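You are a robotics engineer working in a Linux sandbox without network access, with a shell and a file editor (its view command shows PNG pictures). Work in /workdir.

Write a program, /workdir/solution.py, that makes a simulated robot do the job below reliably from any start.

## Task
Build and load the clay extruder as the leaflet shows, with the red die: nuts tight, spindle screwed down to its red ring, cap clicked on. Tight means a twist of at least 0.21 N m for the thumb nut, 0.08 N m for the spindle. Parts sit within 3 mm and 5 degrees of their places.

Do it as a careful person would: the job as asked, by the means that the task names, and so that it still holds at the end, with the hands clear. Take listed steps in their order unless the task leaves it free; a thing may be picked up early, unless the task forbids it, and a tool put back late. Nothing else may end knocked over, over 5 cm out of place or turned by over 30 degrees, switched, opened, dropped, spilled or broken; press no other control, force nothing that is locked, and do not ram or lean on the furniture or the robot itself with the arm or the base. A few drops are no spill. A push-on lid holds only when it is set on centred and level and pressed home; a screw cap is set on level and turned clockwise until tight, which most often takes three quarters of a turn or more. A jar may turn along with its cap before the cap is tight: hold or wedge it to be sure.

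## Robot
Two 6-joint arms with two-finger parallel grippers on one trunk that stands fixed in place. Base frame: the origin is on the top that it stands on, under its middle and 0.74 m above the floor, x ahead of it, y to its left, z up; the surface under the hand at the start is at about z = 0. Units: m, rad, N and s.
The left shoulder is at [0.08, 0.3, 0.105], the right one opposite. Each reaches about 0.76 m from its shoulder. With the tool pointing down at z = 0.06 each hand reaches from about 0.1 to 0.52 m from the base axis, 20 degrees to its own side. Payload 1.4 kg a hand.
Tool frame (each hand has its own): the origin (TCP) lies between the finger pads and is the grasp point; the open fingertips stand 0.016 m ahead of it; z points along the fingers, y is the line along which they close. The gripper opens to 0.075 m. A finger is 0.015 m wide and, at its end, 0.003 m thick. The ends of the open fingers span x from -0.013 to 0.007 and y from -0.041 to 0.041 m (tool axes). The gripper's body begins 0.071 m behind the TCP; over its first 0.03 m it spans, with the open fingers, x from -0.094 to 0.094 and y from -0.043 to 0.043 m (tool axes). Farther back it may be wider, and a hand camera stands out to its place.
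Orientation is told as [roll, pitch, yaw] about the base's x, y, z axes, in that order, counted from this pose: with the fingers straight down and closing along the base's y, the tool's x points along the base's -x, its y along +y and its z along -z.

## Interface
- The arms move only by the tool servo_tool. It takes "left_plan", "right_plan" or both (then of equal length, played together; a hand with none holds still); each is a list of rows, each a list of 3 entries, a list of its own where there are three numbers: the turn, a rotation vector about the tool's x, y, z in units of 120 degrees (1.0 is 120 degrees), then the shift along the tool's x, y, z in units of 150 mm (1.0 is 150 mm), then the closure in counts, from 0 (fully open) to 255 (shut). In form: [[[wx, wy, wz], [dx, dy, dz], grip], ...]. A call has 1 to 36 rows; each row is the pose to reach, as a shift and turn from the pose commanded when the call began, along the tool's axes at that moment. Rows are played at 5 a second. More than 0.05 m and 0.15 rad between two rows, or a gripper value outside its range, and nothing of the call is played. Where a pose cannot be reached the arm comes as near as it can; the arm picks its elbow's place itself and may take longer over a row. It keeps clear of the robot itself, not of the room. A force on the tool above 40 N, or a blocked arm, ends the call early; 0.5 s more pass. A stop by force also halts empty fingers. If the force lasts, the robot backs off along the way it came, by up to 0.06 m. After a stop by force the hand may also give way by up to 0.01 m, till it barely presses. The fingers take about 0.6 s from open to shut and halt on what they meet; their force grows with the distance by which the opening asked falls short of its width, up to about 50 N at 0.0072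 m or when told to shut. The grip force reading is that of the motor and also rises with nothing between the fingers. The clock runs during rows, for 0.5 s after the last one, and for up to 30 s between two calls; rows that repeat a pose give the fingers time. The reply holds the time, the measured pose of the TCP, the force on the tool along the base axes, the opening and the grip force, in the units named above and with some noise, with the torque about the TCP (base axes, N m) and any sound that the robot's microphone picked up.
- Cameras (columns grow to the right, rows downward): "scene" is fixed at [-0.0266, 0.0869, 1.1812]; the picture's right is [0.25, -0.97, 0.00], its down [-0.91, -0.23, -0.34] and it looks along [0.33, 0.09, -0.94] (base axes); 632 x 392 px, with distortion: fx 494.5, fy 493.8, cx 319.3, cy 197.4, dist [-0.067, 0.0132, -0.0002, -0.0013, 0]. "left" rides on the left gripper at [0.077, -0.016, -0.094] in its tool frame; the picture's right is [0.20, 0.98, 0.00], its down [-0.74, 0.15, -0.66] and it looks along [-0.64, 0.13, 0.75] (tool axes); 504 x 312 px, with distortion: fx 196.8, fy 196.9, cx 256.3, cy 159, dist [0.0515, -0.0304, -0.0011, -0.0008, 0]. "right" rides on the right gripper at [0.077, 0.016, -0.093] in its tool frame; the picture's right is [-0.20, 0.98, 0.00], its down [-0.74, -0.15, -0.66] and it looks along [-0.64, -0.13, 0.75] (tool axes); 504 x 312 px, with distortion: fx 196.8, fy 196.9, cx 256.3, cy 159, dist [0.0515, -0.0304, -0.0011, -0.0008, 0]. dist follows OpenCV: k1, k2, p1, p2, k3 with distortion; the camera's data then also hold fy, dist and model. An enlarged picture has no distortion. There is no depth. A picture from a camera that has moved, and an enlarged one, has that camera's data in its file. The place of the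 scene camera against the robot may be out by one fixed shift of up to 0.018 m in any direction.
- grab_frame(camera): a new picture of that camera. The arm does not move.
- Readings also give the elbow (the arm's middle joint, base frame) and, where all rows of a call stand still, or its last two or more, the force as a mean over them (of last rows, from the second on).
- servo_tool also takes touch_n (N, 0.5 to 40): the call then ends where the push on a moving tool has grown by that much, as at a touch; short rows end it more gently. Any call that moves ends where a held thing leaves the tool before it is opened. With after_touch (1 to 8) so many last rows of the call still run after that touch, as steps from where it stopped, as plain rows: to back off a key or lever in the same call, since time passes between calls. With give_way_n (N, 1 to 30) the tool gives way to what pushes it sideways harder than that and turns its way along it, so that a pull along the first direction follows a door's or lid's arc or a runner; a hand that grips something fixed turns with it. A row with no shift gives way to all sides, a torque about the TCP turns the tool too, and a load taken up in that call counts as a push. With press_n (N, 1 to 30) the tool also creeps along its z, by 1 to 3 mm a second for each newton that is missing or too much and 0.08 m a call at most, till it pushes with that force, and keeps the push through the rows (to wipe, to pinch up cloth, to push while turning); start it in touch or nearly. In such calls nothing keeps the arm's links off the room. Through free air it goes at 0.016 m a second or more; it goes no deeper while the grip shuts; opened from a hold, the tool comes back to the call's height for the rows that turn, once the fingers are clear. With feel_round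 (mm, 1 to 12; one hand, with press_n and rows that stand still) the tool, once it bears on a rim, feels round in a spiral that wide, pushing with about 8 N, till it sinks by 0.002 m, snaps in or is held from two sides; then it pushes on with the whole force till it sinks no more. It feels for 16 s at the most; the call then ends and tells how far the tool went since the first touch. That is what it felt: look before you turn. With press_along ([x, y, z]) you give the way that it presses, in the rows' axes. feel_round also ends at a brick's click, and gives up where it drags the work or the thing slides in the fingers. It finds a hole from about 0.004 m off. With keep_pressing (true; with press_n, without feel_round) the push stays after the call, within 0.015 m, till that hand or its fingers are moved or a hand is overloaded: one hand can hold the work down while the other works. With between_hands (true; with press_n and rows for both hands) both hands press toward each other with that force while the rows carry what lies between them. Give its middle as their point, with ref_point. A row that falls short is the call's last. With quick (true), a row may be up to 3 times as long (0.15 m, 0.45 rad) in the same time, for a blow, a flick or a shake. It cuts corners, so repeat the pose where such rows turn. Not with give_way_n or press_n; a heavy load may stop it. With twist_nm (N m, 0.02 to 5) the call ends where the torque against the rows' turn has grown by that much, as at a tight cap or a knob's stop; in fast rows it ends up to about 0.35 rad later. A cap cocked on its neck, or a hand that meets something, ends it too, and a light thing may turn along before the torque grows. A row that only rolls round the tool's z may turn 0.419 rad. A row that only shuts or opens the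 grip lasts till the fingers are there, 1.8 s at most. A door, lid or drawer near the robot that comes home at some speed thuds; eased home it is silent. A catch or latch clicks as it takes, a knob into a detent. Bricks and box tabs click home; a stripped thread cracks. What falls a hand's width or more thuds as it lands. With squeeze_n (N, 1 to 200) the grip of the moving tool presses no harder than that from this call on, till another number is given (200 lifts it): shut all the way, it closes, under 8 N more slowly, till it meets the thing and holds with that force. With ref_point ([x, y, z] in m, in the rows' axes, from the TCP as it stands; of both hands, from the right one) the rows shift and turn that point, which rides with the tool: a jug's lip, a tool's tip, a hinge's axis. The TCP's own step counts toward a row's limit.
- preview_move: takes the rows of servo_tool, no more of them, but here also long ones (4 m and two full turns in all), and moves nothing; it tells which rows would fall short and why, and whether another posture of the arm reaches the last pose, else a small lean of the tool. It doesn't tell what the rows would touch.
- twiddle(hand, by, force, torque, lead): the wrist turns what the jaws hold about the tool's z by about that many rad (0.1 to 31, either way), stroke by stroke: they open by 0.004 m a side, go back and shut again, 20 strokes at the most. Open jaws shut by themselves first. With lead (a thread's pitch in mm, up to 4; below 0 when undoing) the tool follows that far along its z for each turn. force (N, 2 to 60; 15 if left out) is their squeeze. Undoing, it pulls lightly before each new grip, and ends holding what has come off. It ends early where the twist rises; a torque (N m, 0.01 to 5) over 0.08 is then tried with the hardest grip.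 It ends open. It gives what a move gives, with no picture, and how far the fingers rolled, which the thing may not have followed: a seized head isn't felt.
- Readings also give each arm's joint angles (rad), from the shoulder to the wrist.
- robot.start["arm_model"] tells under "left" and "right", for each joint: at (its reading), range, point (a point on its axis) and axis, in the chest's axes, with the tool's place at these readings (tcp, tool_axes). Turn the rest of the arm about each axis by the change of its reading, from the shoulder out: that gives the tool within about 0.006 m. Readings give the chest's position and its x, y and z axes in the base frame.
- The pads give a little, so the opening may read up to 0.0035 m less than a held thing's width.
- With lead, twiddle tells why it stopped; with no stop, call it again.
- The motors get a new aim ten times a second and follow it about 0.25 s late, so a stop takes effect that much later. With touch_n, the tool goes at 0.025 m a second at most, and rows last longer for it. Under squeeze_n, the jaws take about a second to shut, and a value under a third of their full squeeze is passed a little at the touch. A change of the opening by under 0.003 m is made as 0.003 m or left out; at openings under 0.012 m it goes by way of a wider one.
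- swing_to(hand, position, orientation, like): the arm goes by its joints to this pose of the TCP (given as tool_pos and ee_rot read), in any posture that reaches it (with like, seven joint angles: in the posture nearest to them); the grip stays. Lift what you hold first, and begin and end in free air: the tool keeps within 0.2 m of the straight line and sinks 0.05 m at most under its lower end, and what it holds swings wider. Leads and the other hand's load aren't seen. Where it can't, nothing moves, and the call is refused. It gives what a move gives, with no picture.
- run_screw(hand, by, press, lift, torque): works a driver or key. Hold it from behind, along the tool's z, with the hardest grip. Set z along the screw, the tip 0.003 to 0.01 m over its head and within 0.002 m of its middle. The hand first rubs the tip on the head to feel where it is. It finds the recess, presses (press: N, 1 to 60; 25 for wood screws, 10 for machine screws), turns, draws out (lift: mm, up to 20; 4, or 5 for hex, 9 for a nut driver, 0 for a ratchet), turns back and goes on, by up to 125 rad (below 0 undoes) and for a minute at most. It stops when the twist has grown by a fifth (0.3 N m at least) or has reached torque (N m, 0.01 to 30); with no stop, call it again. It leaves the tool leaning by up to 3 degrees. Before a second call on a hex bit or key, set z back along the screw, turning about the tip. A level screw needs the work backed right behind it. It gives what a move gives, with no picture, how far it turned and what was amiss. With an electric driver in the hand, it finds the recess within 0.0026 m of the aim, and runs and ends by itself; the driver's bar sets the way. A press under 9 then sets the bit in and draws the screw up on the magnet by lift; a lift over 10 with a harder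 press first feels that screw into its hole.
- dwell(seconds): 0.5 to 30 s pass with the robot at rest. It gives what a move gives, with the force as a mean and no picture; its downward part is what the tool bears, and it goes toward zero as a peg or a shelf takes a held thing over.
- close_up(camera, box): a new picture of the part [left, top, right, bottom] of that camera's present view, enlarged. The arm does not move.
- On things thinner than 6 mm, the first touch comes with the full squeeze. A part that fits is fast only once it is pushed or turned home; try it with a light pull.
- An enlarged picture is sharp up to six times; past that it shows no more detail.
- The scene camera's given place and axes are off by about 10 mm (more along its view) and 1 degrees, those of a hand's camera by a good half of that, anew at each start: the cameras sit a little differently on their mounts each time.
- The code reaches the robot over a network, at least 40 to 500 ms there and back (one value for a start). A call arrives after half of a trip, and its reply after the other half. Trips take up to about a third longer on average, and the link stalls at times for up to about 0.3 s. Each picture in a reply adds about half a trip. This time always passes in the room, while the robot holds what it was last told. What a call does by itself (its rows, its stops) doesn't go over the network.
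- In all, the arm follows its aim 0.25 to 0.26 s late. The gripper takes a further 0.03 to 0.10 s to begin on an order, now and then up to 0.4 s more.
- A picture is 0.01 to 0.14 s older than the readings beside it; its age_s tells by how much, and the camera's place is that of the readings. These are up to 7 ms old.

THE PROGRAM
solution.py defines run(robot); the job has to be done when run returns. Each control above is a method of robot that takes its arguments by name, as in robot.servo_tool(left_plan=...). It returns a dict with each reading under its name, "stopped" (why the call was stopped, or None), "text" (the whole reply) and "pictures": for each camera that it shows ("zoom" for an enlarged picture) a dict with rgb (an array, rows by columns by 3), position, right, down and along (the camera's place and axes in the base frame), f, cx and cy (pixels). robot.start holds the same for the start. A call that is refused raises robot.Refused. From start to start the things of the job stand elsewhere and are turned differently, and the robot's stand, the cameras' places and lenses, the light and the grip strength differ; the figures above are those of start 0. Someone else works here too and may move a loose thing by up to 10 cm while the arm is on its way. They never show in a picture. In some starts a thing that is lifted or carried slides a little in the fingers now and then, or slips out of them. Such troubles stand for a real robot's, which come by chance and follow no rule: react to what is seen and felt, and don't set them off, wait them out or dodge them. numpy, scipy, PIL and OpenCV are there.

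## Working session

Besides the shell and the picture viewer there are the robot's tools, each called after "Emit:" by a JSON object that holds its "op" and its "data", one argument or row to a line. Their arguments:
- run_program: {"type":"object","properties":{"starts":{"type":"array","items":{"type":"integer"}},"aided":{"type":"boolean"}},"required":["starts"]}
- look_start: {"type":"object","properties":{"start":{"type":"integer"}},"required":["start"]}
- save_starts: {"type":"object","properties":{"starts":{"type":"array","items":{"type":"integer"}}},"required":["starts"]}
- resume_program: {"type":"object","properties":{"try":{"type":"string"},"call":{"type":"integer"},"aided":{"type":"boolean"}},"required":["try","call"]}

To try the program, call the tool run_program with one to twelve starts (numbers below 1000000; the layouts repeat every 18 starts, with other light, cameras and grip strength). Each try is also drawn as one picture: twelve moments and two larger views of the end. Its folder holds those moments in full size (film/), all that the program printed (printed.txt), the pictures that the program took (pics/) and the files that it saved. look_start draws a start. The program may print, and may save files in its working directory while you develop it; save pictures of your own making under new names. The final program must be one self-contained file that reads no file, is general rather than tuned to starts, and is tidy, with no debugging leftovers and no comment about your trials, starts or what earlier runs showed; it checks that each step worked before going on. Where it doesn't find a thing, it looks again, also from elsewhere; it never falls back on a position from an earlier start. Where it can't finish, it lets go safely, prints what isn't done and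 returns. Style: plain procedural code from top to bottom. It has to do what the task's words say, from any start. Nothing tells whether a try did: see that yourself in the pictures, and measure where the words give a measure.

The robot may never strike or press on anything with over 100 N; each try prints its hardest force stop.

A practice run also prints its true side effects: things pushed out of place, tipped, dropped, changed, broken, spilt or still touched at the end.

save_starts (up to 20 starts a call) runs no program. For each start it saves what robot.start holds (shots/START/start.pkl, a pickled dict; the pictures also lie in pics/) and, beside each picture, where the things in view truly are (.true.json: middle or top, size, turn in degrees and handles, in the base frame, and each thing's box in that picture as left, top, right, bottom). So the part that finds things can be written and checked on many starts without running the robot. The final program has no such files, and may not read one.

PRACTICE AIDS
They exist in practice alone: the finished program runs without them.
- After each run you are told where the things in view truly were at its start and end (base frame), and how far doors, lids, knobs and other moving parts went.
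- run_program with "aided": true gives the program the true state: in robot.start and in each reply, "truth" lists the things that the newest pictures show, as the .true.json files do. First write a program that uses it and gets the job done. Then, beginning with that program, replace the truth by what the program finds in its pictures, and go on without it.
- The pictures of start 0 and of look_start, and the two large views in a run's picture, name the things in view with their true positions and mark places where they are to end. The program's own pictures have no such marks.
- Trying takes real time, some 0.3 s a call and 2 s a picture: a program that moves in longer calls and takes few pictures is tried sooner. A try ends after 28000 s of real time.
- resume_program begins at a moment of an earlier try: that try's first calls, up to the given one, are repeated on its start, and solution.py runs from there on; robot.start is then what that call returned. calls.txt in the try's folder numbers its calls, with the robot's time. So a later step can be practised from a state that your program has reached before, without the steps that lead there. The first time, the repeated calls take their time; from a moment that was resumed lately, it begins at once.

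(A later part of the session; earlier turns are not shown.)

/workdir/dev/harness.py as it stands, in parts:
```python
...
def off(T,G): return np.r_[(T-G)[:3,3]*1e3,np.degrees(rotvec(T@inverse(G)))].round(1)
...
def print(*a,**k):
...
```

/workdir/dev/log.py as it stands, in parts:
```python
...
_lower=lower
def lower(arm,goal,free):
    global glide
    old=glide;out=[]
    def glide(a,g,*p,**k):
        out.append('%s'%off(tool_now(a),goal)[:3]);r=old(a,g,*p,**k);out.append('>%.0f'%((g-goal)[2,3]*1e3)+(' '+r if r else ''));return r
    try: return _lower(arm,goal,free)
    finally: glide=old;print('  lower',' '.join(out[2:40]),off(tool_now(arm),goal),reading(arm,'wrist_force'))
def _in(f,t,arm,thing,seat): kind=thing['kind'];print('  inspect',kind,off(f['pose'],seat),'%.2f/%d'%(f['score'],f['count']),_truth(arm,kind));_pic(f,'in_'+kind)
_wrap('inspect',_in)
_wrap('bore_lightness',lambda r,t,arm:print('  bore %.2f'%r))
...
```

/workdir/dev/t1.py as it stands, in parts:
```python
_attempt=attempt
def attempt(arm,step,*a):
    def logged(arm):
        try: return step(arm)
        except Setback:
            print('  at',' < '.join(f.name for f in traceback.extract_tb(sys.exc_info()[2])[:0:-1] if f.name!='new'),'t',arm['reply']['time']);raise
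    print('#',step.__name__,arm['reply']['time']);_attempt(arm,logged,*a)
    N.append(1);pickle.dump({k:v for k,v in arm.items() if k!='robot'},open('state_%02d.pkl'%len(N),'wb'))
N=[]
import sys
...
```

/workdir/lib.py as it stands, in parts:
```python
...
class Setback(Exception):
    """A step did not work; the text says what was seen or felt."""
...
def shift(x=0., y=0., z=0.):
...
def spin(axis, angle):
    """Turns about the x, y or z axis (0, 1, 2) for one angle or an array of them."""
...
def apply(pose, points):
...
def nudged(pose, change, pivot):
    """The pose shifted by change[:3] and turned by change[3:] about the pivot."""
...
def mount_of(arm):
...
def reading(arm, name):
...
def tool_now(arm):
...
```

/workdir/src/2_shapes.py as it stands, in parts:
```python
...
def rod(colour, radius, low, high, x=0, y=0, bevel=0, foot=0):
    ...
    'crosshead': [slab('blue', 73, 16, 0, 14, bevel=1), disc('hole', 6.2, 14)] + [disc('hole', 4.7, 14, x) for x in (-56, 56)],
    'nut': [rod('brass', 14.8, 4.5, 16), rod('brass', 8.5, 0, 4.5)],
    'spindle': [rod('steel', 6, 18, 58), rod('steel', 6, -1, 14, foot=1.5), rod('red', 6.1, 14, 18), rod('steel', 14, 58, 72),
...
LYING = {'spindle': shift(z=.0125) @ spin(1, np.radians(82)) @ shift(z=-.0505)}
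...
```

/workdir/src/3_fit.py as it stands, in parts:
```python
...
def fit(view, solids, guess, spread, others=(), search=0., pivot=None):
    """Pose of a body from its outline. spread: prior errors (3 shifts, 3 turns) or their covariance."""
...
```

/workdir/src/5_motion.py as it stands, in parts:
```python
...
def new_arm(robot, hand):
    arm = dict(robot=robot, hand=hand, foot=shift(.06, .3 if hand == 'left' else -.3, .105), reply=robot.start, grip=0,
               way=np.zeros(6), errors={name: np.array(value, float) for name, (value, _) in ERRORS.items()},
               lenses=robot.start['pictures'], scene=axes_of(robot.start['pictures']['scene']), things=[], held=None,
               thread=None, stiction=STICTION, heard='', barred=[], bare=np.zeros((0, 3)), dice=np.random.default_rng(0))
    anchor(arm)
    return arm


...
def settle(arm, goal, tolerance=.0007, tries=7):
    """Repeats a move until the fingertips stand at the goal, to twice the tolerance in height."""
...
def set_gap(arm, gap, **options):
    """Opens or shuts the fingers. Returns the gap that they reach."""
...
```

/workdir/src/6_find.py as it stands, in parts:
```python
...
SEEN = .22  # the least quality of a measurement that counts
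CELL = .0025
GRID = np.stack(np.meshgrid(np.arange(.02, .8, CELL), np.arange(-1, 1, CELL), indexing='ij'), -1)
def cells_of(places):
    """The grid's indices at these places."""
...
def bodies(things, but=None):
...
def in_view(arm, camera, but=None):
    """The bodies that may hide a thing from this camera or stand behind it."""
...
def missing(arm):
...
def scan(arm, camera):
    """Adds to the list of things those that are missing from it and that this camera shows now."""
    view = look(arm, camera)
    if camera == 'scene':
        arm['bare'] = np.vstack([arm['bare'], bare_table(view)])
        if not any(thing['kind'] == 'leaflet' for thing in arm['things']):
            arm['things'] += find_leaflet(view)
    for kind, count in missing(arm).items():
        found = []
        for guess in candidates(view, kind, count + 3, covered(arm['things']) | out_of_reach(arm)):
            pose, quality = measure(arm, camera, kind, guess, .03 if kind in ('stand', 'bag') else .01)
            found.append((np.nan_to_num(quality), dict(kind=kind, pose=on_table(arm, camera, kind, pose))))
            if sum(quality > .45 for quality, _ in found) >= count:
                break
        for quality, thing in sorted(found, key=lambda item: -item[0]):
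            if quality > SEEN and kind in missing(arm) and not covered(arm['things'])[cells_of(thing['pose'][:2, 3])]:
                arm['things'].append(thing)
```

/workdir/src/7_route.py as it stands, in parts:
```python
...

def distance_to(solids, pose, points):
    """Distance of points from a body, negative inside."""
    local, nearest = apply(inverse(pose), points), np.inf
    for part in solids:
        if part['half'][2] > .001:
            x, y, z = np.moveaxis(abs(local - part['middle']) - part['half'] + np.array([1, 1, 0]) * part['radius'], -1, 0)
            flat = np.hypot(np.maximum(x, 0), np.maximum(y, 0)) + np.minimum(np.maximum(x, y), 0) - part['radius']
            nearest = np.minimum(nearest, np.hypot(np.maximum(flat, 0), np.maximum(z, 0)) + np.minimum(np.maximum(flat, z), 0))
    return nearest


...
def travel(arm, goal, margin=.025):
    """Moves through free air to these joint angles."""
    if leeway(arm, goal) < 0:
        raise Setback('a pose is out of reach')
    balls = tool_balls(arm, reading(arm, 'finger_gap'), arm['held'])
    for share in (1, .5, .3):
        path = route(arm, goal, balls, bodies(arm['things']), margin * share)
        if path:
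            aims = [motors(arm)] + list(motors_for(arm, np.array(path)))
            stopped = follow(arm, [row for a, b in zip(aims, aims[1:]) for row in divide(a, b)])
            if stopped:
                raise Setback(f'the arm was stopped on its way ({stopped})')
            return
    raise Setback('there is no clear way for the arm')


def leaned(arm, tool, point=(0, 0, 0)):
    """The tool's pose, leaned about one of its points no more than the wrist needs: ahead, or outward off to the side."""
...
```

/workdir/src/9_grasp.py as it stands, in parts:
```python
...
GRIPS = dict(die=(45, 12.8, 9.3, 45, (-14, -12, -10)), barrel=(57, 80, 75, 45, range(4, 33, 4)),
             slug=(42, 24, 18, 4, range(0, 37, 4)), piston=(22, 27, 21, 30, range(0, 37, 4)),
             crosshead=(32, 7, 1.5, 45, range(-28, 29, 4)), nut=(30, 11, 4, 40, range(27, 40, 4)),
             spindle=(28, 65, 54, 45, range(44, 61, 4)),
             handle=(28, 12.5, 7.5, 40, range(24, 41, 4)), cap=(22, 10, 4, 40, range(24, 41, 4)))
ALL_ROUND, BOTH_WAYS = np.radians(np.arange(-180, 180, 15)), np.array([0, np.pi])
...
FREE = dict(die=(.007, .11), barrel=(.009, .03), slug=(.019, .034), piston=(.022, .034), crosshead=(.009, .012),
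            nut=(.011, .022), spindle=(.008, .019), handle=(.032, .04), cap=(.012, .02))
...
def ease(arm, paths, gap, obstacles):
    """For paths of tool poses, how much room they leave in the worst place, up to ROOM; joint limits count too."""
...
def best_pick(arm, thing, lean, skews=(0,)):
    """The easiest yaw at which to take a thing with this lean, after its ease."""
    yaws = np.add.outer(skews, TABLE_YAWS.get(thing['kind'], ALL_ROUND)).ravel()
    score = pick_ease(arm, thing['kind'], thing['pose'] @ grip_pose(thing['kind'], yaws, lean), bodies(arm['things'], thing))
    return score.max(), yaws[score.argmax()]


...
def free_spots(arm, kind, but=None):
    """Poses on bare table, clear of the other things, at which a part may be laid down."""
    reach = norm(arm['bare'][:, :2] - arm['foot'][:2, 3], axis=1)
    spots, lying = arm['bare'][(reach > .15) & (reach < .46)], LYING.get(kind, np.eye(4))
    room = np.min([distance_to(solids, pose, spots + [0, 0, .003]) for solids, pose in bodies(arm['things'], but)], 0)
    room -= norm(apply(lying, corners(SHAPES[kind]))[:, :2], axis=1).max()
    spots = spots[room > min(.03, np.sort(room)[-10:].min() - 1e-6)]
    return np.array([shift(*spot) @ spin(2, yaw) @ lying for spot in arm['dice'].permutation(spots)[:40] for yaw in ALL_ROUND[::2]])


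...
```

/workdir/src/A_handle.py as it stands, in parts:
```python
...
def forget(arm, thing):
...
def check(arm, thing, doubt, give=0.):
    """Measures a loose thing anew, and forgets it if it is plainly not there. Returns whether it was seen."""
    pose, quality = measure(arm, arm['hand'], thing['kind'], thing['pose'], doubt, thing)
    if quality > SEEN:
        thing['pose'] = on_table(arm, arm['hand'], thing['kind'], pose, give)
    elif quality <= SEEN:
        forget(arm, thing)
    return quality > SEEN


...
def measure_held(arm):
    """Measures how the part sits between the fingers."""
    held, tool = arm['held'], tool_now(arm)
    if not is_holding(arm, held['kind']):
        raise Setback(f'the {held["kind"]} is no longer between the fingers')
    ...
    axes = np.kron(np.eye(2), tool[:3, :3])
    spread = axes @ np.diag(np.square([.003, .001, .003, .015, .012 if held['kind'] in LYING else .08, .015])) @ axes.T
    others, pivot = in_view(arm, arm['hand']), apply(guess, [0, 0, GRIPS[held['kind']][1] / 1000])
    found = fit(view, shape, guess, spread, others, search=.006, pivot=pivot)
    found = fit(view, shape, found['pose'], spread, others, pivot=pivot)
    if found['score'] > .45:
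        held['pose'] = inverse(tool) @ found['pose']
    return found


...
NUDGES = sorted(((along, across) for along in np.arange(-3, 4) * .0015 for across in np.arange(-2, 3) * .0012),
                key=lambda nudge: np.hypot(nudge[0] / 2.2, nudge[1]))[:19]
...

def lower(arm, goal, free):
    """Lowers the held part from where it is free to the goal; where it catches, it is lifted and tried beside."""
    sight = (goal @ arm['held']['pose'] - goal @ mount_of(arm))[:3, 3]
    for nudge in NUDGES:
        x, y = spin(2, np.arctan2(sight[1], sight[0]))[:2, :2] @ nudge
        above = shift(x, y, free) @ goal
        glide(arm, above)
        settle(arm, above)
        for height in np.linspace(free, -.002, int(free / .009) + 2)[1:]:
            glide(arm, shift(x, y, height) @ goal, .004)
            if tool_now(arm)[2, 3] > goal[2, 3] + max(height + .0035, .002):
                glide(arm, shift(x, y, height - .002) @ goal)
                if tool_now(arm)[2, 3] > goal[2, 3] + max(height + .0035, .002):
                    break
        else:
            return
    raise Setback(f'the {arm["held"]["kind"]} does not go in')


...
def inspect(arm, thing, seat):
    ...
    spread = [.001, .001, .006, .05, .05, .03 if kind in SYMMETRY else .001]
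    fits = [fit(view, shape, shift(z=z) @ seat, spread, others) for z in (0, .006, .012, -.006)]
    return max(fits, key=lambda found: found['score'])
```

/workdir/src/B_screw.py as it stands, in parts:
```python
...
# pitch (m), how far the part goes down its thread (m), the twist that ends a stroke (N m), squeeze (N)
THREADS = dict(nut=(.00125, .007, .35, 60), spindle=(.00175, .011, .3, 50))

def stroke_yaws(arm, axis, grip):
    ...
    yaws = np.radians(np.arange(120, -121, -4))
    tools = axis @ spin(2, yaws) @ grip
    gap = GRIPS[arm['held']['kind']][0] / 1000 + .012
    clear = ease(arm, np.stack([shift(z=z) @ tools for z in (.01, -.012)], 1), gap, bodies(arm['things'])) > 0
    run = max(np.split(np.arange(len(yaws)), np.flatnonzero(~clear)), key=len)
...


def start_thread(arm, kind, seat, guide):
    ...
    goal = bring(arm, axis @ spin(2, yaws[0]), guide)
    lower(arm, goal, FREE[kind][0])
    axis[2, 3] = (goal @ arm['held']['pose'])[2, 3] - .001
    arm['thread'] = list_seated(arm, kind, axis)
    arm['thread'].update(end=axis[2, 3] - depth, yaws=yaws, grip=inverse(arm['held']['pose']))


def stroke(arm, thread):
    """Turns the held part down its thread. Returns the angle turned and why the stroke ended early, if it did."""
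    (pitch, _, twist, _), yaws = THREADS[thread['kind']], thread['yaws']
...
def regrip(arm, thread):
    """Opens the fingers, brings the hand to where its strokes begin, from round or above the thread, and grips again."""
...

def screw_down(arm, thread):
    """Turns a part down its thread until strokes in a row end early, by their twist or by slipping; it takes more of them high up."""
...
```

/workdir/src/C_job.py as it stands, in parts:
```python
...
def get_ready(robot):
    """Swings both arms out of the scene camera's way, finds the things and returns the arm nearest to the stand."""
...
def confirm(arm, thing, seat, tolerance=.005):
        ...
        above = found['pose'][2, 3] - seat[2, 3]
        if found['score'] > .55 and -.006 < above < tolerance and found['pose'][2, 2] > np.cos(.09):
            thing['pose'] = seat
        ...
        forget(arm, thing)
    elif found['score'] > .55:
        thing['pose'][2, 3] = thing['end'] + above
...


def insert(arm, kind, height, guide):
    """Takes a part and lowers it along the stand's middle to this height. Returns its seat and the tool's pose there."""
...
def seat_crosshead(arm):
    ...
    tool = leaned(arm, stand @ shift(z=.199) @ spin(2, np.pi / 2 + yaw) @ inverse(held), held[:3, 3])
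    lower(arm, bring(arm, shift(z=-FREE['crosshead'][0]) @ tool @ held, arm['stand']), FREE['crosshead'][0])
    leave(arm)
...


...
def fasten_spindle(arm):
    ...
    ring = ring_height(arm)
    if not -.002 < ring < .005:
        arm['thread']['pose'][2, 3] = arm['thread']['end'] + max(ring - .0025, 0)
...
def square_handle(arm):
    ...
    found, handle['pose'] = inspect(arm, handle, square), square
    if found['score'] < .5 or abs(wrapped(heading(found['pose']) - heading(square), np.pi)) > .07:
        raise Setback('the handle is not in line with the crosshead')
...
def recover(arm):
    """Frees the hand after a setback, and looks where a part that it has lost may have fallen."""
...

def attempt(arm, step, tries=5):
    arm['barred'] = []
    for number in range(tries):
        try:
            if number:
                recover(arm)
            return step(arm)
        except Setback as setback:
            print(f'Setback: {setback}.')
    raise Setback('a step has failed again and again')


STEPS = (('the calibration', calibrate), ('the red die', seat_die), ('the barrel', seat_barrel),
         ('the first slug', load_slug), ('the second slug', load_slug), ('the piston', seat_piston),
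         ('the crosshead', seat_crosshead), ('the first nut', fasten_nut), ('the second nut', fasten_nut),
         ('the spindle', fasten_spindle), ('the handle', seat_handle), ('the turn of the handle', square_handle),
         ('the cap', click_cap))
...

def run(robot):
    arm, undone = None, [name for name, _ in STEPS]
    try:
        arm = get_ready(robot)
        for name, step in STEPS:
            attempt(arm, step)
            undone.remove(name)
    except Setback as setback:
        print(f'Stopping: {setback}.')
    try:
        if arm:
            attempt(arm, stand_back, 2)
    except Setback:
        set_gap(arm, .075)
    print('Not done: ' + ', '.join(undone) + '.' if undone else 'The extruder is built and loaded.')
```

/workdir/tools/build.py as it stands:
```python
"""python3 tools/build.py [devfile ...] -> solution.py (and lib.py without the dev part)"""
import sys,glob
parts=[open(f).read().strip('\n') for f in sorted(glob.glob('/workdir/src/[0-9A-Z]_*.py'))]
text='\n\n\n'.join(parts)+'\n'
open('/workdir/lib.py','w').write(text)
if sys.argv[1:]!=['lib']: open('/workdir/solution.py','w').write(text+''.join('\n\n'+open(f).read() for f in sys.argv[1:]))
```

```bash
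cd /workdir; cp -r src /tmp/src_045; cat > /tmp/e1.py <<'EOF'
import sys; sys.path.insert(0,'tools'); from sub import sub
import re
# doubted things stay obstacles
sub('src/5_motion.py',"things=[], held=None,\n               thread=None,","things=[], doubted=[],\n               held=None, thread=None,")
sub('src/7_route.py','''def distance_to(solids, pose, points):''','''def in_the_way(arm, but=None):
    """The bodies to keep clear of; a thing that was not seen again counts until it is found."""
    return bodies(arm['things'] + arm['doubted'], but)


def distance_to(solids, pose, points):''')
for f in ('7_route','8_calibrate','9_grasp','A_handle','B_screw'):
    p=f'src/{f}.py';s=open(p).read()
    s=s.replace("bodies(arm['things'])","in_the_way(arm)").replace("bodies(arm['things'], thing)","in_the_way(arm, thing)").replace("bodies(arm['things'], but)","in_the_way(arm, but)")
    open(p,'w').write(s)
sub('src/6_find.py','''                arm['things'].append(thing)''','''                arm['things'].append(thing)
                arm['doubted'] = [other for other in arm['doubted'] if other['kind'] != kind
                                  or (kind in missing(arm) and norm((other['pose'] - thing['pose'])[:2, 3]) > .03)]''')
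sub('src/A_handle.py','''"""Measures a loose thing anew, and forgets it if it is plainly not there. Returns whether it was seen."""''','''"""Measures a loose thing anew, and doubts it if it is plainly not there. Returns whether it was seen."""''')
sub('src/A_handle.py','''    elif quality <= SEEN:
        forget(arm, thing)
''','''    elif quality <= SEEN:
        forget(arm, thing)
        arm['doubted'].append(thing)
''')
# held part
sub('src/A_handle.py','''.012 if held['kind'] in LYING else .08, .015])) @ axes.T
    others, pivot = in_view(arm, arm['hand']), apply(guess, [0, 0, GRIPS[held['kind']][1] / 1000])
    found = fit(view, shape, guess, spread, others, search=.006, pivot=pivot)
    found = fit(view, shape, found['pose'], spread, others, pivot=pivot)
    if found['score'] > .45:
        held['pose'] = inverse(tool) @ found['pose']
    return found
''','''.04 if held['kind'] in LYING else .08, .015])) @ axes.T
    others, pivot, fits = in_view(arm, arm['hand']), apply(guess, [0, 0, GRIPS[held['kind']][1] / 1000]), []
    for swung in (0, -.15, .15, -.3, .3):
        found = fit(view, shape, nudged(guess, np.r_[0, 0, 0, swung * tool[:3, 1]], pivot), spread, others, .006, pivot)
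        fits.append(fit(dict(view, lenient=.6), shape, found['pose'], spread, others, pivot=pivot))
        if fits[-1]['score'] > .75:
            break
    found = max(fits, key=lambda found: found['score'] + .08 * (found is fits[0]))
    if found['score'] > .6:
        held['pose'] = inverse(tool) @ found['pose']
    return found
''')
sub('src/A_handle.py','''    fits = [fit(view, shape, shift(z=z) @ seat, spread, others) for z in (0, .006, .012, -.006)]
''','''    fits = [fit(view, shape, shift(z=z) @ seat, spread, others) for z in (0, .006, .012, -.006)]
    fits = [fit(dict(view, lenient=.6), shape, found['pose'], spread, others) for found in fits]
''')
sub('src/C_job.py',"if found['score'] > .55 and -.006","if found['score'] > .65 and -.006")
sub('src/C_job.py',"elif found['score'] > .55:","elif found['score'] > .65:")
sub('src/C_job.py',"if found['score'] < .5 or","if found['score'] < .6 or")
# lower
sub('src/A_handle.py','''def lower(arm, goal, free):
    """Lowers the held part from where it is free to the goal; where it catches, it is lifted and tried beside."""
    sight = (goal @ arm['held']['pose'] - goal @ mount_of(arm))[:3, 3]
    for nudge in NUDGES:
        x, y = spin(2, np.arctan2(sight[1], sight[0]))[:2, :2] @ nudge
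        above = shift(x, y, free) @ goal
        glide(arm, above)
        settle(arm, above)
        for height in np.linspace(free, -.002, int(free / .009) + 2)[1:]:
            glide(arm, shift(x, y, height) @ goal, .004)
            if tool_now(arm)[2, 3] > goal[2, 3] + max(height + .0035, .002):
                glide(arm, shift(x, y, height - .002) @ goal)
                if tool_now(arm)[2, 3] > goal[2, 3] + max(height + .0035, .002):
                    break
        else:
            return
    raise Setback(f'the {arm["held"]["kind"]} does not go in')
''','''def lower(arm, goal):
    """Lowers the held part from where it is free to the goal; where it catches, it is lifted and tried beside."""
    kind, foot = arm['held']['kind'], arm['held']['pose'][:3, 3]
    free, sight = FREE[kind][0], apply(goal, foot) - (goal @ mount_of(arm))[:3, 3]

    def sinks(x, y, height, extra=0.):
        glide(arm, leaned(arm, shift(x, y, height - extra) @ goal, foot), .004)
        return apply(tool_now(arm), foot)[2] - apply(goal, foot)[2] < max(height + .003, .001 if kind in THREADS else .002)

    for nudge in NUDGES:
        x, y = spin(2, np.arctan2(sight[1], sight[0]))[:2, :2] @ nudge
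        above = leaned(arm, shift(x, y, free) @ goal, foot)
        glide(arm, above)
        settle(arm, above)
        if all(sinks(x, y, height) or sinks(x, y, height, .002) for height in np.linspace(free, -.002, int(free / .009) + 2)[1:]):
            return
    raise Setback(f'the {kind} does not go in')
''')
sub('src/B_screw.py',"lower(arm, goal, FREE[kind][0])","lower(arm, goal)")
sub('src/C_job.py',"    lower(arm, goal, FREE[kind][0])","    lower(arm, goal)")
sub('src/C_job.py',"arm['stand']), FREE['crosshead'][0])","arm['stand']))")
sub('src/9_grasp.py',"nut=(30, 11, 4, 40, range(27, 40, 4))","nut=(30, 11, 4, 40, range(30, 43, 4))")
sub('src/9_grasp.py',"handle=(28, 12.5, 7.5, 40, range(24, 41, 4)), cap=(22, 10, 4, 40, range(24, 41, 4)))","handle=(28, 12.5, 7.5, 40, range(32, 53, 4)), cap=(22, 10, 4, 40, range(28, 49, 4)))")
# free spots
sub('src/9_grasp.py','''    room = np.min([distance_to(solids, pose, spots + [0, 0, .003]) for solids, pose in in_the_way(arm, but)], 0)
    room -= norm''','''    bare = np.zeros(GRID.shape[:2], np.uint8)
    bare[cells_of(arm['bare'][:, :2])] = 1
    room = cv2.distanceTransform(cv2.dilate(bare, np.ones((11, 11))), cv2.DIST_L2, 3)[cells_of(spots[:, :2])] * CELL + .03
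    room = np.min([room] + [distance_to(solids, pose, spots + [0, 0, .003]) for solids, pose in in_the_way(arm, but)], 0)
    room -= norm''')
# screwing
sub('src/B_screw.py',"spindle=(.00175, .011, .3, 50)","spindle=(.00175, .011, .2, 50)")
sub('src/B_screw.py','''    gap = GRIPS[arm['held']['kind']][0] / 1000 + .012
    clear = ease(arm, np.stack([shift(z=z) @ tools for z in (.01, -.012)], 1), gap, in_the_way(arm)) > 0''','''    gap, depth = GRIPS[arm['held']['kind']][0] / 1000 + .012, THREADS[arm['held']['kind']][1]
    clear = ease(arm, np.stack([shift(z=z) @ tools for z in (.01, -.001 - depth)], 1), gap, in_the_way(arm)) > 0''')
s=open('src/B_screw.py').read()
s=s[:s.index('def screw_down')]+'''def is_caught(arm):
    """Pulls the held part up lightly. Returns whether its thread holds it down."""
    tool = tool_now(arm)
    glide(arm, shift(z=.006) @ tool)
    risen = (tool_now(arm) - tool)[2, 3]
    glide(arm, tool)
    return risen < .003


def screw_down(arm, thread):
    """Turns a part down its thread until strokes end early, by their twist or by slipping, or it has to be home."""
    left, stops = thread['pose'][2, 3] - thread['end'], []
    while left > -.005 and sum(stops[-6:]) < 6 and (left > -.001 or sum(stops[-4:]) < 3):
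        if stops or not arm['held']:
            regrip(arm, thread)
        turned, stopped = stroke(arm, thread)
        left -= THREADS[thread['kind']][0] * max(turned, .2) / 2 / np.pi
        stops.append(bool(stopped))
'''
open('src/B_screw.py','w').write(s)
sub('src/B_screw.py','''    arm['thread'].update(end=axis[2, 3] - depth, yaws=yaws, grip=inverse(arm['held']['pose']))
''','''    arm['thread'].update(end=axis[2, 3] - depth, yaws=yaws, grip=inverse(arm['held']['pose']))
    stroke(arm, arm['thread'])
    is_caught(arm)
    regrip(arm, arm['thread'])
''')
# best effort
sub('src/C_job.py','''def attempt(arm, step, tries=5):
    arm['barred'] = []
    for number in range(tries):
        try:
            if number:
                recover(arm)
            return step(arm)
        except Setback as setback:
            print(f'Setback: {setback}.')
    raise Setback('a step has failed again and again')
''','''def attempt(arm, step, tries=6):
    """Carries out a step, again after each setback. Returns whether it worked."""
    arm['barred'] = []
    for number in range(tries):
        try:
            if number:
                recover(arm)
            step(arm)
            return True
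        except Setback as setback:
            print(f'Setback: {setback}.')
    return False
''')
s=open('src/C_job.py').read()
s=s[:s.index('def run(robot)')]+'''def run(robot):
    try:
        arm = get_ready(robot)
    except Setback as setback:
        print(f'Nothing is done: {setback}.')
        return
    undone = [name for name, _ in STEPS]
    for name, step in STEPS:
        if attempt(arm, step):
            undone.remove(name)
        elif step is not square_handle:
            break
    if not attempt(arm, stand_back, 2):
        attempt(arm, open_hand, 1)
    print('Not done: ' + ', '.join(undone) + '.' if undone else 'The extruder is built and loaded.')
'''
s=s.replace('''def run(robot)''','''def open_hand(arm):
    set_gap(arm, .075)


def run(robot)''')
open('src/C_job.py','w').write(s)
sub('src/C_job.py',"if not -.002 < ring < .005:","if not -.002 < ring < .0055:")
sub('src/2_shapes.py',"rod('brass', 14.8, 4.5, 16)","rod('brass', 14.7, 4.5, 16)")
# dev logging
sub('dev/log.py',"def lower(arm,goal,free):","def lower(arm,goal):")
sub('dev/log.py',"return _lower(arm,goal,free)","return _lower(arm,goal)")
sub('dev/log.py',"""finally: glide=old;print('  lower',' '.join(out[2:40]),off(tool_now(arm),goal),reading(arm,'wrist_force'))""","""finally:
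        glide=old;sg=(goal@arm['held']['pose']-goal@mount_of(arm))[:3,3] if arm['held'] else [1,0]
        print('  lower',arm['held'] and arm['held']['kind'],'n=%d'%sum(o.startswith('>%.0f'%(FREE[arm['held']['kind']][0]*1e3)) for o in out),'sight',apply(spin(2,-np.arctan2(sg[1],sg[0])),off(tool_now(arm),goal)[:3]),' '.join(out[2:40]),off(tool_now(arm),goal),reading(arm,'wrist_force'))""")
sub('dev/log.py',"_attempt(arm,logged,*a)\n","r=_attempt(arm,logged,*a)\n")
sub('dev/log.py',"open('state_%02d.pkl'%len(N),'wb'))\n","open('state_%02d.pkl'%len(N),'wb'));return r\n")
open('dev/log.py','a').write('''
def is_caught(arm):
    tool = tool_now(arm)
    glide(arm, shift(z=.006) @ tool)
    print('  pull',off(tool_now(arm),tool),reading(arm,'wrist_force'))
    glide(arm, tool)
''')
EOF
python3 /tmp/e1.py && python3 tools/build.py dev/harness.py dev/log.py dev/t1.py && python3 -c "import solution" && cat dev/t1.py && sed -n 1,20p src/5_motion.py | tail -12; cat tools/plan.py; cat tools/fake.py
```

```text
import sys;sys.path.insert(0,'tools')
from fake import *
import lib
SEQ=[('die',.052),('barrel',.062),('slug',.131),('slug',.131),('piston',.128),('crosshead',.19),('nut',.189),('nut',.189),('spindle',.1775),('handle',.2385),('cap',.258)]
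for n in map(int,sys.argv[1:]):
    arm=fake(n);S=stand_of(arm);out=[]
    g=GRID[::8,::8].reshape(-1,2);arm['bare']=np.c_[g,0*g[:,0]][(g[:,0]>.1)&(g[:,0]<.55)&(abs(g[:,1])<.66)]
    for kind,z in SEQ:
        seat=S@shift(0,{0:POST,1:-POST}[len(seated(arm,'nut'))] if kind=='nut' else 0,z)
        if kind=='crosshead': seat=seat@spin(1,-.22)@spin(2,np.pi/2)
        
        if not loose(arm,kind): continue
        th=loose(arm,kind)[0];c=choose_grip(arm,th,seat);tag=kind[:4]
        if not c:
            try: lean,yaw,spot=choose_detour(arm,th,seat)
            except Setback as e: out.append(tag+' FAIL');forget(arm,th);continue
            tag+='*(%.0f)'%(1e3*best_pick(arm,th,lean)[0]);th['pose']=spot;c=choose_grip(arm,th,seat)
            if not c: out.append(tag+' FAIL2');forget(arm,th);continue
        lean,yaw,sy=c;forget(arm,th);arm['held']=dict(kind=kind,pose=inverse(grip_pose(kind,0,lean)))
        q0=joints_for(arm,shift(z=.025)@th['pose']@grip_pose(kind,yaw,lean));q1=joints_for(arm,leaned(arm,shift(z=FREE[kind][1])@seat@grip_pose(kind,sy,lean)))
        lib.joints_now=lambda a:q0
        t=time.time()
        for m in (.025,.0125,.0075):
            path=route(arm,q1,tool_balls(arm,GRIPS[kind][0]/1000,arm['held']),bodies(arm['things']),m)
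            if path: break
        t=time.time()-t
        if not path: out.append(tag+' NOWAY %s %s %s %s'%(q0,q1,np.degrees(c),clearance(arm,np.array([q0,q1]),tool_balls(arm,.02,arm['held']),bodies(arm['things']))*1e3))
        else:
            rows=np.array([r for a,b in zip([q0]+path,path) for r in divide(a,b)]);P=tool_at(arm,rows)@arm['held']['pose']
            far=norm(P[:,:2,3]-S[:2,3],axis=1)>.14
            out.append('%s n%d/%d z%.0f t%.0f %.0fs%s'%(tag,len(path),len(rows),1e3*P[far,2,3].max(initial=0),np.degrees(np.arccos(P[far,2,2].min(initial=1))),t,'' if m==.025 else 'm' if m>.01 else 'mm'))
        arm['held']=None
        list_seated(arm,kind,S@shift(z=.167)@spin(2,np.pi/2) if kind=='crosshead' else seat@shift(z=-.06 if kind=='slug' else -.008 if kind=='nut' else -.012 if kind=='spindle' else 0)@spin(2,np.pi/2 if kind=='handle' else 0))
    print(n,' | '.join(out),flush=True)
from dv import *
class Fake:
    def __init__(s,n):
        s.start=pickle.load(open(f'/workdir/shots/{n}/start.pkl','rb'))
    def swing_to(s,**k): return s.start
def fake(n):
    T=truth(n);arm=new_arm(Fake(n),'left' if T[0][1][1,3]>0 else 'right')
    arm['things']=[dict(kind=k,pose=p if k!='leaflet' else p@spin(2,np.pi/2)@shift(-.092)@spin(1,np.radians(35))) for k,p in T if k in SHAPES];arm['stand']=arm['things'][0]
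    return armTraceback (most recent call last):
  File "/tmp/e1.py", line 187, in <module>
    sub('dev/log.py',"_attempt(arm,logged,*a)\n","r=_attempt(arm,logged,*a)\n")
    ~~~^^^^^^^^^^^^^^^^^^^^^^^^^^^^^^^^^^^^^^^^^^^^^^^^^^^^^^^^^^^^^^^^^^^^^^^^
  File "/workdir/tools/sub.py", line 2, in sub
    f='/workdir/'+f;s=open(f).read();assert s.count(a)==1,(f,a,s.count(a));open(f,'w').write(s.replace(a,b))
                                            ^^^^^^^^^^^^^
AssertionError: ('/workdir/dev/log.py', '_attempt(arm,logged,*a)\n', 0)
```

```bash
cd /workdir; tail -14 dev/log.py | cut -c1-220; echo ----; cat dev/t1.py
```

```text
_wrap('bore_lightness',lambda r,t,arm:print('  bore %.2f'%r))
_wrap('stroke',lambda r,t,arm,thread:print('%.0f%s'%(np.degrees(r[0]),'' if not r[1] else '!' if 'torque' in r[1] else '~' if 'left the' in r[1] else r[1]),end=' '))
_wrap('ring_height',lambda r,t,arm:print('  ring %.1f'%(r*1e3),_truth(arm,'spindle')))
_call=call
def call(arm,control,**k):
    r=_call(arm,control,**k)
    if r.get('heard'): print('  HEARD',r['heard'],r['time'])
    if r.get('stopped') and 'twist_nm' not in k: print('  STOP',r['stopped'][:70],r['time'])
    return r
_follow=follow
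def follow(arm,path,*a,**k):
    q0=motors(arm);t=arm['reply']['time'];r=_follow(arm,path,*a,**k)
    with open('moves.pkl','ab') as f: pickle.dump(dict(q0=q0,path=np.array(path),q1=motors(arm),aim=arm['aim'],held=arm['held'] and arm['held']['kind'],hand=arm['hand'],t=t,t1=arm['reply']['time'],k=k,r=r),f)
    return r
----
_attempt=attempt
def attempt(arm,step,*a):
    def logged(arm):
        try: return step(arm)
        except Setback:
            print('  at',' < '.join(f.name for f in traceback.extract_tb(sys.exc_info()[2])[:0:-1] if f.name!='new'),'t',arm['reply']['time']);raise
    print('#',step.__name__,arm['reply']['time']);_attempt(arm,logged,*a)
    N.append(1);pickle.dump({k:v for k,v in arm.items() if k!='robot'},open('state_%02d.pkl'%len(N),'wb'))
N=[]
import sys
run=guarded(run)
```

```bash
cd /workdir; cat > /tmp/e2.py <<'EOF'
import sys; sys.path.insert(0,'tools'); from sub import sub
sub('dev/t1.py',"_attempt(arm,logged,*a)\n","r=_attempt(arm,logged,*a)\n")
sub('dev/t1.py',"open('state_%02d.pkl'%len(N),'wb'))\n","open('state_%02d.pkl'%len(N),'wb'));return r\n")
open('dev/log.py','a').write('''
def is_caught(arm):
    tool = tool_now(arm)
    glide(arm, shift(z=.006) @ tool)
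    print('  pull',off(tool_now(arm),tool),reading(arm,'wrist_force'))
    glide(arm, tool)
''')
EOF
python3 /tmp/e2.py && python3 tools/build.py dev/harness.py dev/log.py dev/t1.py && python3 -c "import solution" && timeout 500 python3 tools/plan.py 0 3 6 8 | cut -c1-420
```

```text
0 die*(11) n4/15 z78 t4 24smm | barr n4/12 z60 t0 1s | slug n3/16 z0 t0 1s | slug n4/11 z84 t0 1s | pist n4/17 z102 t1 5s | cros n4/29 z145 t0 2s | nut n4/20 z140 t0 3s | nut n2/11 z180 t0 0s | spin*(11) n4/30 z95 t78 1s | hand*(11) n3/14 z225 t0 1s | cap n3/16 z50 t0 1s
3 die n4/18 z47 t0 1s | barr n4/16 z73 t0 2s | slug n2/11 z107 t1 1s | slug n4/12 z79 t1 1s | pist n3/11 z78 t3 1s | cros n3/30 z154 t1 3s | nut n3/16 z150 t0 1s | nut n3/20 z204 t2 1s | spin*(12) n4/37 z120 t80 3s | hand*(-4) n3/18 z237 t1 1s | cap n3/16 z216 t1 1s
6 die n4/15 z83 t0 22smm | barr n2/6 z0 t0 0s | slug n4/16 z100 t0 5s | slug n3/13 z118 t0 0s | pist n3/12 z108 t1 4s | cros n4/28 z82 t0 2s | nut n2/10 z125 t0 1s | nut n2/9 z151 t0 0s | spin*(10) n5/30 z50 t77 1s | hand*(-9) n5/19 z150 t1 1s | cap n2/16 z216 t2 0s
8 die n4/25 z150 t23 1s | barr n3/12 z79 t0 0s | slug n3/17 z89 t0 1s | slug n3/11 z0 t0 3s | pist n3/10 z110 t1 1s | cros n5/46 z87 t11 1s | nut n3/13 z146 t1 1s | nut n2/11 z183 t0 0s | spin*(2) n4/30 z100 t80 0s | hand*(-18) n3/15 z239 t15 1s | cap n4/20 z200 t0 1s
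```

Emit:
{"op": "run_program", "data": {
  "starts": [0,1,2,3,4,6,7,8]
}}

```text
start 0: the program ran to its end; ended at 2247 s after 1016 calls; force stops 0; side effects: none; picture: runs/046_start0/film.png
truly, at the start (base frame, m): strap die middle [0.362, 0.547, 0.008], turned 95.0 degrees; extruder barrel middle [0.472, 0.431, 0.043], turned 148.0 degrees; clay slug middle [0.448, 0.272, 0.015], turned 134.0 degrees; clay slug middle [0.529, 0.215, 0.015], turned 136.0 degrees; piston middle [0.346, 0.642, 0.018], turned 155.0 degrees; crosshead middle [0.289, 0.06, 0.007], turned -84.0 degrees; wing handle middle [0.236, 0.282, 0.009], turned -150.0 degrees; thumb nut middle [0.231, -0.028, 0.008], turned 1.0 degrees; thumb nut middle [0.393, -0.049, 0.008], turned 118.0 degrees; spindle middle [0.183, 0.103, 0.012], turned 115.0 degrees; lock cap middle [0.185, 0.205, 0.009], turned -100.0 degrees; long ware board middle [0.48, -0.2, 0.006], turned -88.0 degrees; star die middle [0.255, 0.43, 0.008], turned -70.0 degrees; spindle block middle [0.425, 0.1, 0.017], turned -90.0 degrees; leaflet middle [0.639, 0.54, 0.133], turned -90.0 degrees; coil die middle [0.265, 0.61, 0.008], turned -70.0 degrees
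truly, at the end (base frame, m): strap die middle [0.359, 0.3, 0.06], turned 89.0 degrees; extruder barrel middle [0.359, 0.301, 0.105], turned 115.0 degrees; clay slug middle [0.361, 0.302, 0.083], turned 87.0 degrees; clay slug middle [0.357, 0.299, 0.113], turned 154.0 degrees; piston middle [0.359, 0.3, 0.146], turned 107.0 degrees; crosshead middle [0.36, 0.299, 0.174], turned -91.0 degrees; wing handle middle [0.361, 0.299, 0.248], turned 90.0 degrees; thumb nut middle [0.36, 0.244, 0.189], turned 79.0 degrees; thumb nut middle [0.36, 0.356, 0.189], turned 170.0 degrees; spindle middle [0.36, 0.299, 0.215], turned -97.0 degrees; lock cap middle [0.36, 0.299, 0.266], turned -118.0 degrees; star die middle [0.255, 0.43, 0.008], turned -70.0 degrees; coil die middle [0.265, 0.61, 0.008], turned -70.0 degrees

start 1: the program ran to its end; ended at 2260 s after 988 calls; force stops 0; side effects: none; picture: runs/046_start1/film.png
truly, at the start (base frame, m): strap die middle [0.431, 0.033, 0.008], turned 131.0 degrees; extruder barrel middle [0.453, -0.112, 0.043], turned 117.0 degrees; clay slug middle [0.479, -0.2, 0.015], turned -93.0 degrees; clay slug middle [0.453, 0.118, 0.015], turned 112.0 degrees; piston middle [0.33, 0.013, 0.018], turned -92.0 degrees; crosshead middle [0.387, -0.485, 0.007], turned 170.0 degrees; wing handle middle [0.24, -0.205, 0.009], turned -71.0 degrees; thumb nut middle [0.133, -0.207, 0.008], turned 108.0 degrees; thumb nut middle [0.212, -0.513, 0.008], turned -87.0 degrees; spindle middle [0.242, -0.404, 0.012], turned -26.0 degrees; lock cap middle [0.229, -0.334, 0.009], turned 166.0 degrees; bagged clay middle [0.45, 0.35, 0.043], turned -94.0 degrees; spindle block middle [0.425, -0.4, 0.017], turned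 -90.0 degrees; coil die middle [0.265, 0.11, 0.008], turned -70.0 degrees; star die middle [0.255, -0.07, 0.008], turned -70.0 degrees; leaflet middle [0.633, 0.012, 0.133], turned -85.0 degrees
truly, at the end (base frame, m): strap die middle [0.36, -0.201, 0.06], turned 91.0 degrees; extruder barrel middle [0.36, -0.201, 0.105], turned 72.0 degrees; clay slug middle [0.362, -0.201, 0.083], turned 83.0 degrees; piston middle [0.36, -0.201, 0.146], turned -123.0 degrees; crosshead middle [0.36, -0.2, 0.174], turned -89.0 degrees; wing handle middle [0.36, -0.2, 0.248], turned 90.0 degrees; thumb nut middle [0.36, -0.256, 0.189], turned 145.0 degrees; thumb nut middle [0.36, -0.144, 0.189], turned 35.0 degrees; spindle middle [0.36, -0.2, 0.215], turned -109.0 degrees; lock cap middle [0.36, -0.2, 0.266], turned -133.0 degrees; spindle block middle [0.425, -0.4, 0.017], turned -90.0 degrees

start 2: the program ran to its end; ended at 1965 s after 1030 calls; force stops 0; side effects: none; picture: runs/046_start2/film.png
truly, at the start (base frame, m): strap die middle [0.124, 0.472, 0.008], turned 78.0 degrees; extruder barrel middle [0.462, 0.355, 0.043], turned -130.0 degrees; clay slug middle [0.481, 0.197, 0.015], turned 161.0 degrees; clay slug middle [0.421, 0.54, 0.015], turned 60.0 degrees; piston middle [0.39, 0.443, 0.018], turned 134.0 degrees; crosshead middle [0.2, 0.082, 0.007], turned -30.0 degrees; wing handle middle [0.195, 0.252, 0.009], turned 11.0 degrees; thumb nut middle [0.401, -0.053, 0.008], turned -60.0 degrees; thumb nut middle [0.498, 0.135, 0.008], turned 173.0 degrees; spindle middle [0.47, 0.032, 0.013], turned 49.0 degrees; lock cap middle [0.349, -0.047, 0.009], turned 28.0 degrees; coil die middle [0.265, 0.61, 0.008], turned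 -70.0 degrees; long ware board middle [0.48, -0.2, 0.006], turned -88.0 degrees; star die middle [0.255, 0.43, 0.008], turned -70.0 degrees; bagged clay middle [0.45, 0.85, 0.043], turned -94.0 degrees; spindle block middle [0.425, 0.1, 0.017], turned -90.0 degrees
truly, at the end (base frame, m): strap die middle [0.361, 0.3, 0.06], turned 88.0 degrees; extruder barrel middle [0.36, 0.301, 0.105], turned -150.0 degrees; clay slug middle [0.361, 0.299, 0.113], turned 165.0 degrees; piston middle [0.36, 0.301, 0.146], turned 119.0 degrees; crosshead middle [0.36, 0.299, 0.174], turned -91.0 degrees; wing handle middle [0.195, 0.252, 0.009], turned 11.0 degrees; thumb nut middle [0.36, 0.356, 0.189], turned 19.0 degrees; thumb nut middle [0.36, 0.244, 0.189], turned 179.0 degrees; spindle middle [0.471, 0.031, 0.012], turned 1.0 degrees; lock cap middle [0.349, -0.047, 0.009], turned 28.0 degrees; star die middle [0.255, 0.43, 0.008], turned -70.0 degrees; coil die middle [0.265, 0.61, 0.008], turned -70.0 degrees

start 3: the program ran to its end; ended at 2184 s after 845 calls; force stops 0; side effects: none; picture: runs/046_start3/film.png
truly, at the start (base frame, m): strap die middle [0.174, -0.071, 0.008], turned 154.0 degrees; extruder barrel middle [0.366, 0.051, 0.043], turned 20.0 degrees; clay slug middle [0.469, -0.053, 0.015], turned -175.0 degrees; clay slug middle [0.524, -0.369, 0.015], turned -121.0 degrees; piston middle [0.439, -0.165, 0.018], turned -132.0 degrees; crosshead middle [0.288, -0.479, 0.007], turned -99.0 degrees; wing handle middle [0.29, -0.313, 0.009], turned 88.0 degrees; thumb nut middle [0.216, -0.382, 0.008], turned -29.0 degrees; thumb nut middle [0.134, -0.458, 0.008], turned -165.0 degrees; spindle middle [0.302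, -0.621, 0.012], turned 11.0 degrees; lock cap middle [0.465, -0.385, 0.009], turned -67.0 degrees; bagged clay middle [0.45, 0.25, 0.043], turned -94.0 degrees; spindle block middle [0.425, -0.5, 0.017], turned -90.0 degrees; star die middle [0.255, -0.17, 0.008], turned -70.0 degrees; leaflet middle [0.623, -0.065, 0.133], turned -87.0 degrees; coil die middle [0.265, 0.01, 0.008], turned -70.0 degrees
truly, at the end (base frame, m): strap die middle [0.361, -0.3, 0.06], turned 93.0 degrees; extruder barrel middle [0.365, -0.296, 0.107], turned -29.0 degrees; crosshead middle [0.36, -0.3, 0.174], turned 90.0 degrees; wing handle middle [0.361, -0.299, 0.248], turned -90.0 degrees; thumb nut middle [0.36, -0.356, 0.189], turned 31.0 degrees; thumb nut middle [0.36, -0.244, 0.189], turned 16.0 degrees; spindle middle [0.36, -0.3, 0.216], turned -140.0 degrees; lock cap middle [0.36, -0.3, 0.266], turned -114.0 degrees; spindle block middle [0.425, -0.5, 0.017], turned -90.0 degrees

start 4: the program ran to its end; ended at 2162 s after 948 calls; force stops 0; side effects: none; picture: runs/046_start4/film.png
truly, at the start (base frame, m): extruder barrel middle [0.482, -0.252, 0.043], turned -43.0 degrees; clay slug middle [0.405, -0.128, 0.015], turned -31.0 degrees; clay slug middle [0.162, -0.352, 0.015], turned -101.0 degrees; piston middle [0.502, -0.063, 0.018], turned -19.0 degrees; crosshead middle [0.348, -0.428, 0.007], turned 5.0 degrees; wing handle middle [0.185, -0.464, 0.009], turned -23.0 degrees; thumb nut middle [0.498, -0.44, 0.008], turned 127.0 degrees; thumb nut middle [0.19, -0.662, 0.008], turned 81.0 degrees; spindle middle [0.189, -0.573, 0.012], turned -101.0 degrees; lock cap middle [0.307, -0.642, 0.009], turned 177.0 degrees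; bagged clay middle [0.45, 0.25, 0.043], turned -94.0 degrees; star die middle [0.255, -0.17, 0.008], turned -70.0 degrees; spindle block middle [0.425, -0.5, 0.017], turned -90.0 degrees; coil die middle [0.265, 0.01, 0.008], turned -70.0 degrees; leaflet middle [0.657, -0.069, 0.133], turned -90.0 degrees
truly, at the end (base frame, m): extruder barrel middle [0.36, -0.3, 0.105], turned -73.0 degrees; piston middle [0.36, -0.3, 0.146], turned -48.0 degrees; crosshead middle [0.361, -0.3, 0.174], turned -90.0 degrees; wing handle middle [0.361, -0.3, 0.248], turned 88.0 degrees; thumb nut middle [0.36, -0.244, 0.189], turned 106.0 degrees; thumb nut middle [0.36, -0.356, 0.189], turned 158.0 degrees; spindle middle [0.361, -0.3, 0.215], turned -115.0 degrees; lock cap middle [0.361, -0.3, 0.266], turned -137.0 degrees; spindle block middle [0.425, -0.5, 0.017], turned -90.0 degrees

start 6: the program ran to its end; ended at 2472 s after 1217 calls; force stops 1, the hardest at 40 N; side effects: none; picture: runs/046_start6/film.png
truly, at the start (base frame, m): strap die middle [0.099, 0.466, 0.008], turned 156.0 degrees; extruder barrel middle [0.491, 0.329, 0.043], turned 177.0 degrees; clay slug middle [0.394, 0.632, 0.015], turned -59.0 degrees; clay slug middle [0.488, 0.572, 0.015], turned 80.0 degrees; piston middle [0.433, 0.501, 0.018], turned -159.0 degrees; crosshead middle [0.104, 0.117, 0.007], turned 132.0 degrees; wing handle middle [0.217, 0.324, 0.009], turned 25.0 degrees; thumb nut middle [0.468, 0.189, 0.008], turned -18.0 degrees; thumb nut middle [0.282, 0.038, 0.008], turned -96.0 degrees; spindle middle [0.502, 0.058, 0.013], turned -73.0 degrees; lock cap middle [0.173, 0.217, 0.009], turned 27.0 degrees; coil die middle [0.265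, 0.61, 0.008], turned -70.0 degrees; long ware board middle [0.48, -0.2, 0.006], turned -88.0 degrees; star die middle [0.255, 0.43, 0.008], turned -70.0 degrees; bagged clay middle [0.45, 0.85, 0.043], turned -94.0 degrees; spindle block middle [0.425, 0.1, 0.017], turned -90.0 degrees
truly, at the end (base frame, m): strap die middle [0.359, 0.3, 0.06], turned 88.0 degrees; extruder barrel middle [0.359, 0.301, 0.105], turned 146.0 degrees; clay slug middle [0.359, 0.303, 0.113], turned -99.0 degrees; clay slug middle [0.361, 0.302, 0.083], turned 66.0 degrees; piston middle [0.359, 0.301, 0.146], turned 173.0 degrees; crosshead middle [0.361, 0.3, 0.174], turned 90.0 degrees; wing handle middle [0.362, 0.3, 0.248], turned -90.0 degrees; thumb nut middle [0.36, 0.356, 0.189], turned 2.0 degrees; thumb nut middle [0.36, 0.244, 0.189], turned -44.0 degrees; spindle middle [0.361, 0.3, 0.215], turned -94.0 degrees; lock cap middle [0.361, 0.3, 0.266], turned -17.0 degrees; star die middle [0.255, 0.43, 0.008], turned -70.0 degrees; coil die middle [0.265, 0.61, 0.008], turned -70.0 degrees

start 7: the program ran to its end; ended at 2332 s after 878 calls; force stops 0; side effects: none; picture: runs/046_start7/film.png
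truly, at the start (base frame, m): strap die middle [0.232, 0.298, 0.008], turned -24.0 degrees; extruder barrel middle [0.149, 0.429, 0.043], turned 46.0 degrees; clay slug middle [0.473, 0.282, 0.015], turned -59.0 degrees; clay slug middle [0.362, 0.603, 0.015], turned -4.0 degrees; piston middle [0.463, 0.561, 0.018], turned 74.0 degrees; crosshead middle [0.158, 0.078, 0.007], turned -6.0 degrees; wing handle middle [0.207, 0.179, 0.009], turned -36.0 degrees; thumb nut middle [0.464, 0.361, 0.008], turned 102.0 degrees; thumb nut middle [0.311, 0.169, 0.008], turned 78.0 degrees; spindle middle [0.524, 0.174, 0.013], turned 5.0 degrees; lock cap middle [0.274, 0.073, 0.009], turned 115.0 degrees; long ware board middle [0.48, -0.2, 0.006], turned -88.0 degrees; star die middle [0.255, 0.43, 0.008], turned -70.0 degrees; spindle block middle [0.425, 0.1, 0.017], turned -90.0 degrees; leaflet middle [0.636, 0.525, 0.133], turned -89.0 degrees; coil die middle [0.265, 0.61, 0.008], turned -70.0 degrees
truly, at the end (base frame, m): strap die middle [0.36, 0.3, 0.06], turned 92.0 degrees; extruder barrel middle [0.359, 0.3, 0.105], turned -44.0 degrees; clay slug middle [0.357, 0.302, 0.113], turned -65.0 degrees; clay slug middle [0.359, 0.301, 0.083], turned -60.0 degrees; piston middle [0.359, 0.3, 0.146], turned 43.0 degrees; crosshead middle [0.361, 0.299, 0.174], turned 90.0 degrees; wing handle middle [0.362, 0.299, 0.248], turned -90.0 degrees; thumb nut middle [0.36, 0.356, 0.189], turned -179.0 degrees; thumb nut middle [0.36, 0.244, 0.189], turned 121.0 degrees; spindle middle [0.361, 0.299, 0.216], turned 135.0 degrees; lock cap middle [0.361, 0.299, 0.266], turned 161.0 degrees; star die middle [0.255, 0.43, 0.008], turned -70.0 degrees; coil die middle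 [0.265, 0.61, 0.008], turned -70.0 degrees

start 8: the program ran to its end; ended at 2161 s after 947 calls; force stops 0; side effects: none; picture: runs/046_start8/film.png
truly, at the start (base frame, m): strap die middle [0.366, 0.607, 0.008], turned -117.0 degrees; extruder barrel middle [0.493, 0.566, 0.043], turned -167.0 degrees; clay slug middle [0.293, 0.481, 0.015], turned 83.0 degrees; clay slug middle [0.437, 0.286, 0.015], turned 17.0 degrees; piston middle [0.438, 0.392, 0.018], turned -81.0 degrees; crosshead middle [0.506, 0.175, 0.007], turned 50.0 degrees; wing handle middle [0.204, 0.23, 0.009], turned 149.0 degrees; thumb nut middle [0.508, 0.281, 0.008], turned -8.0 degrees; thumb nut middle [0.277, -0.058, 0.008], turned -113.0 degrees; spindle middle [0.408, 0.131, 0.012], turned -73.0 degrees; lock cap middle [0.213, 0.149, 0.009], turned -32.0 degrees; coil die middle [0.265, 0.56, 0.008], turned -70.0 degrees; long ware board middle [0.48, -0.25, 0.006], turned -88.0 degrees; star die middle [0.255, 0.38, 0.008], turned -70.0 degrees; bagged clay middle [0.45, 0.8, 0.043], turned -94.0 degrees; spindle block middle [0.425, 0.05, 0.017], turned -90.0 degrees
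truly, at the end (base frame, m): strap die middle [0.36, 0.25, 0.06], turned 87.0 degrees; extruder barrel middle [0.36, 0.25, 0.105], turned 151.0 degrees; clay slug middle [0.359, 0.248, 0.113], turned 9.0 degrees; clay slug middle [0.359, 0.248, 0.083], turned -60.0 degrees; piston middle [0.36, 0.251, 0.146], turned -112.0 degrees; crosshead middle [0.36, 0.25, 0.174], turned -89.0 degrees; wing handle middle [0.361, 0.251, 0.248], turned -90.0 degrees; thumb nut middle [0.36, 0.306, 0.189], turned 60.0 degrees; thumb nut middle [0.36, 0.194, 0.189], turned -54.0 degrees; spindle middle [0.36, 0.25, 0.216], turned -139.0 degrees; lock cap middle [0.36, 0.25, 0.266], turned 43.0 degrees; coil die middle [0.265, 0.56, 0.008], turned -70.0 degrees; star die middle [0.255, 0.38, 0.008], turned -70.0 degrees
```

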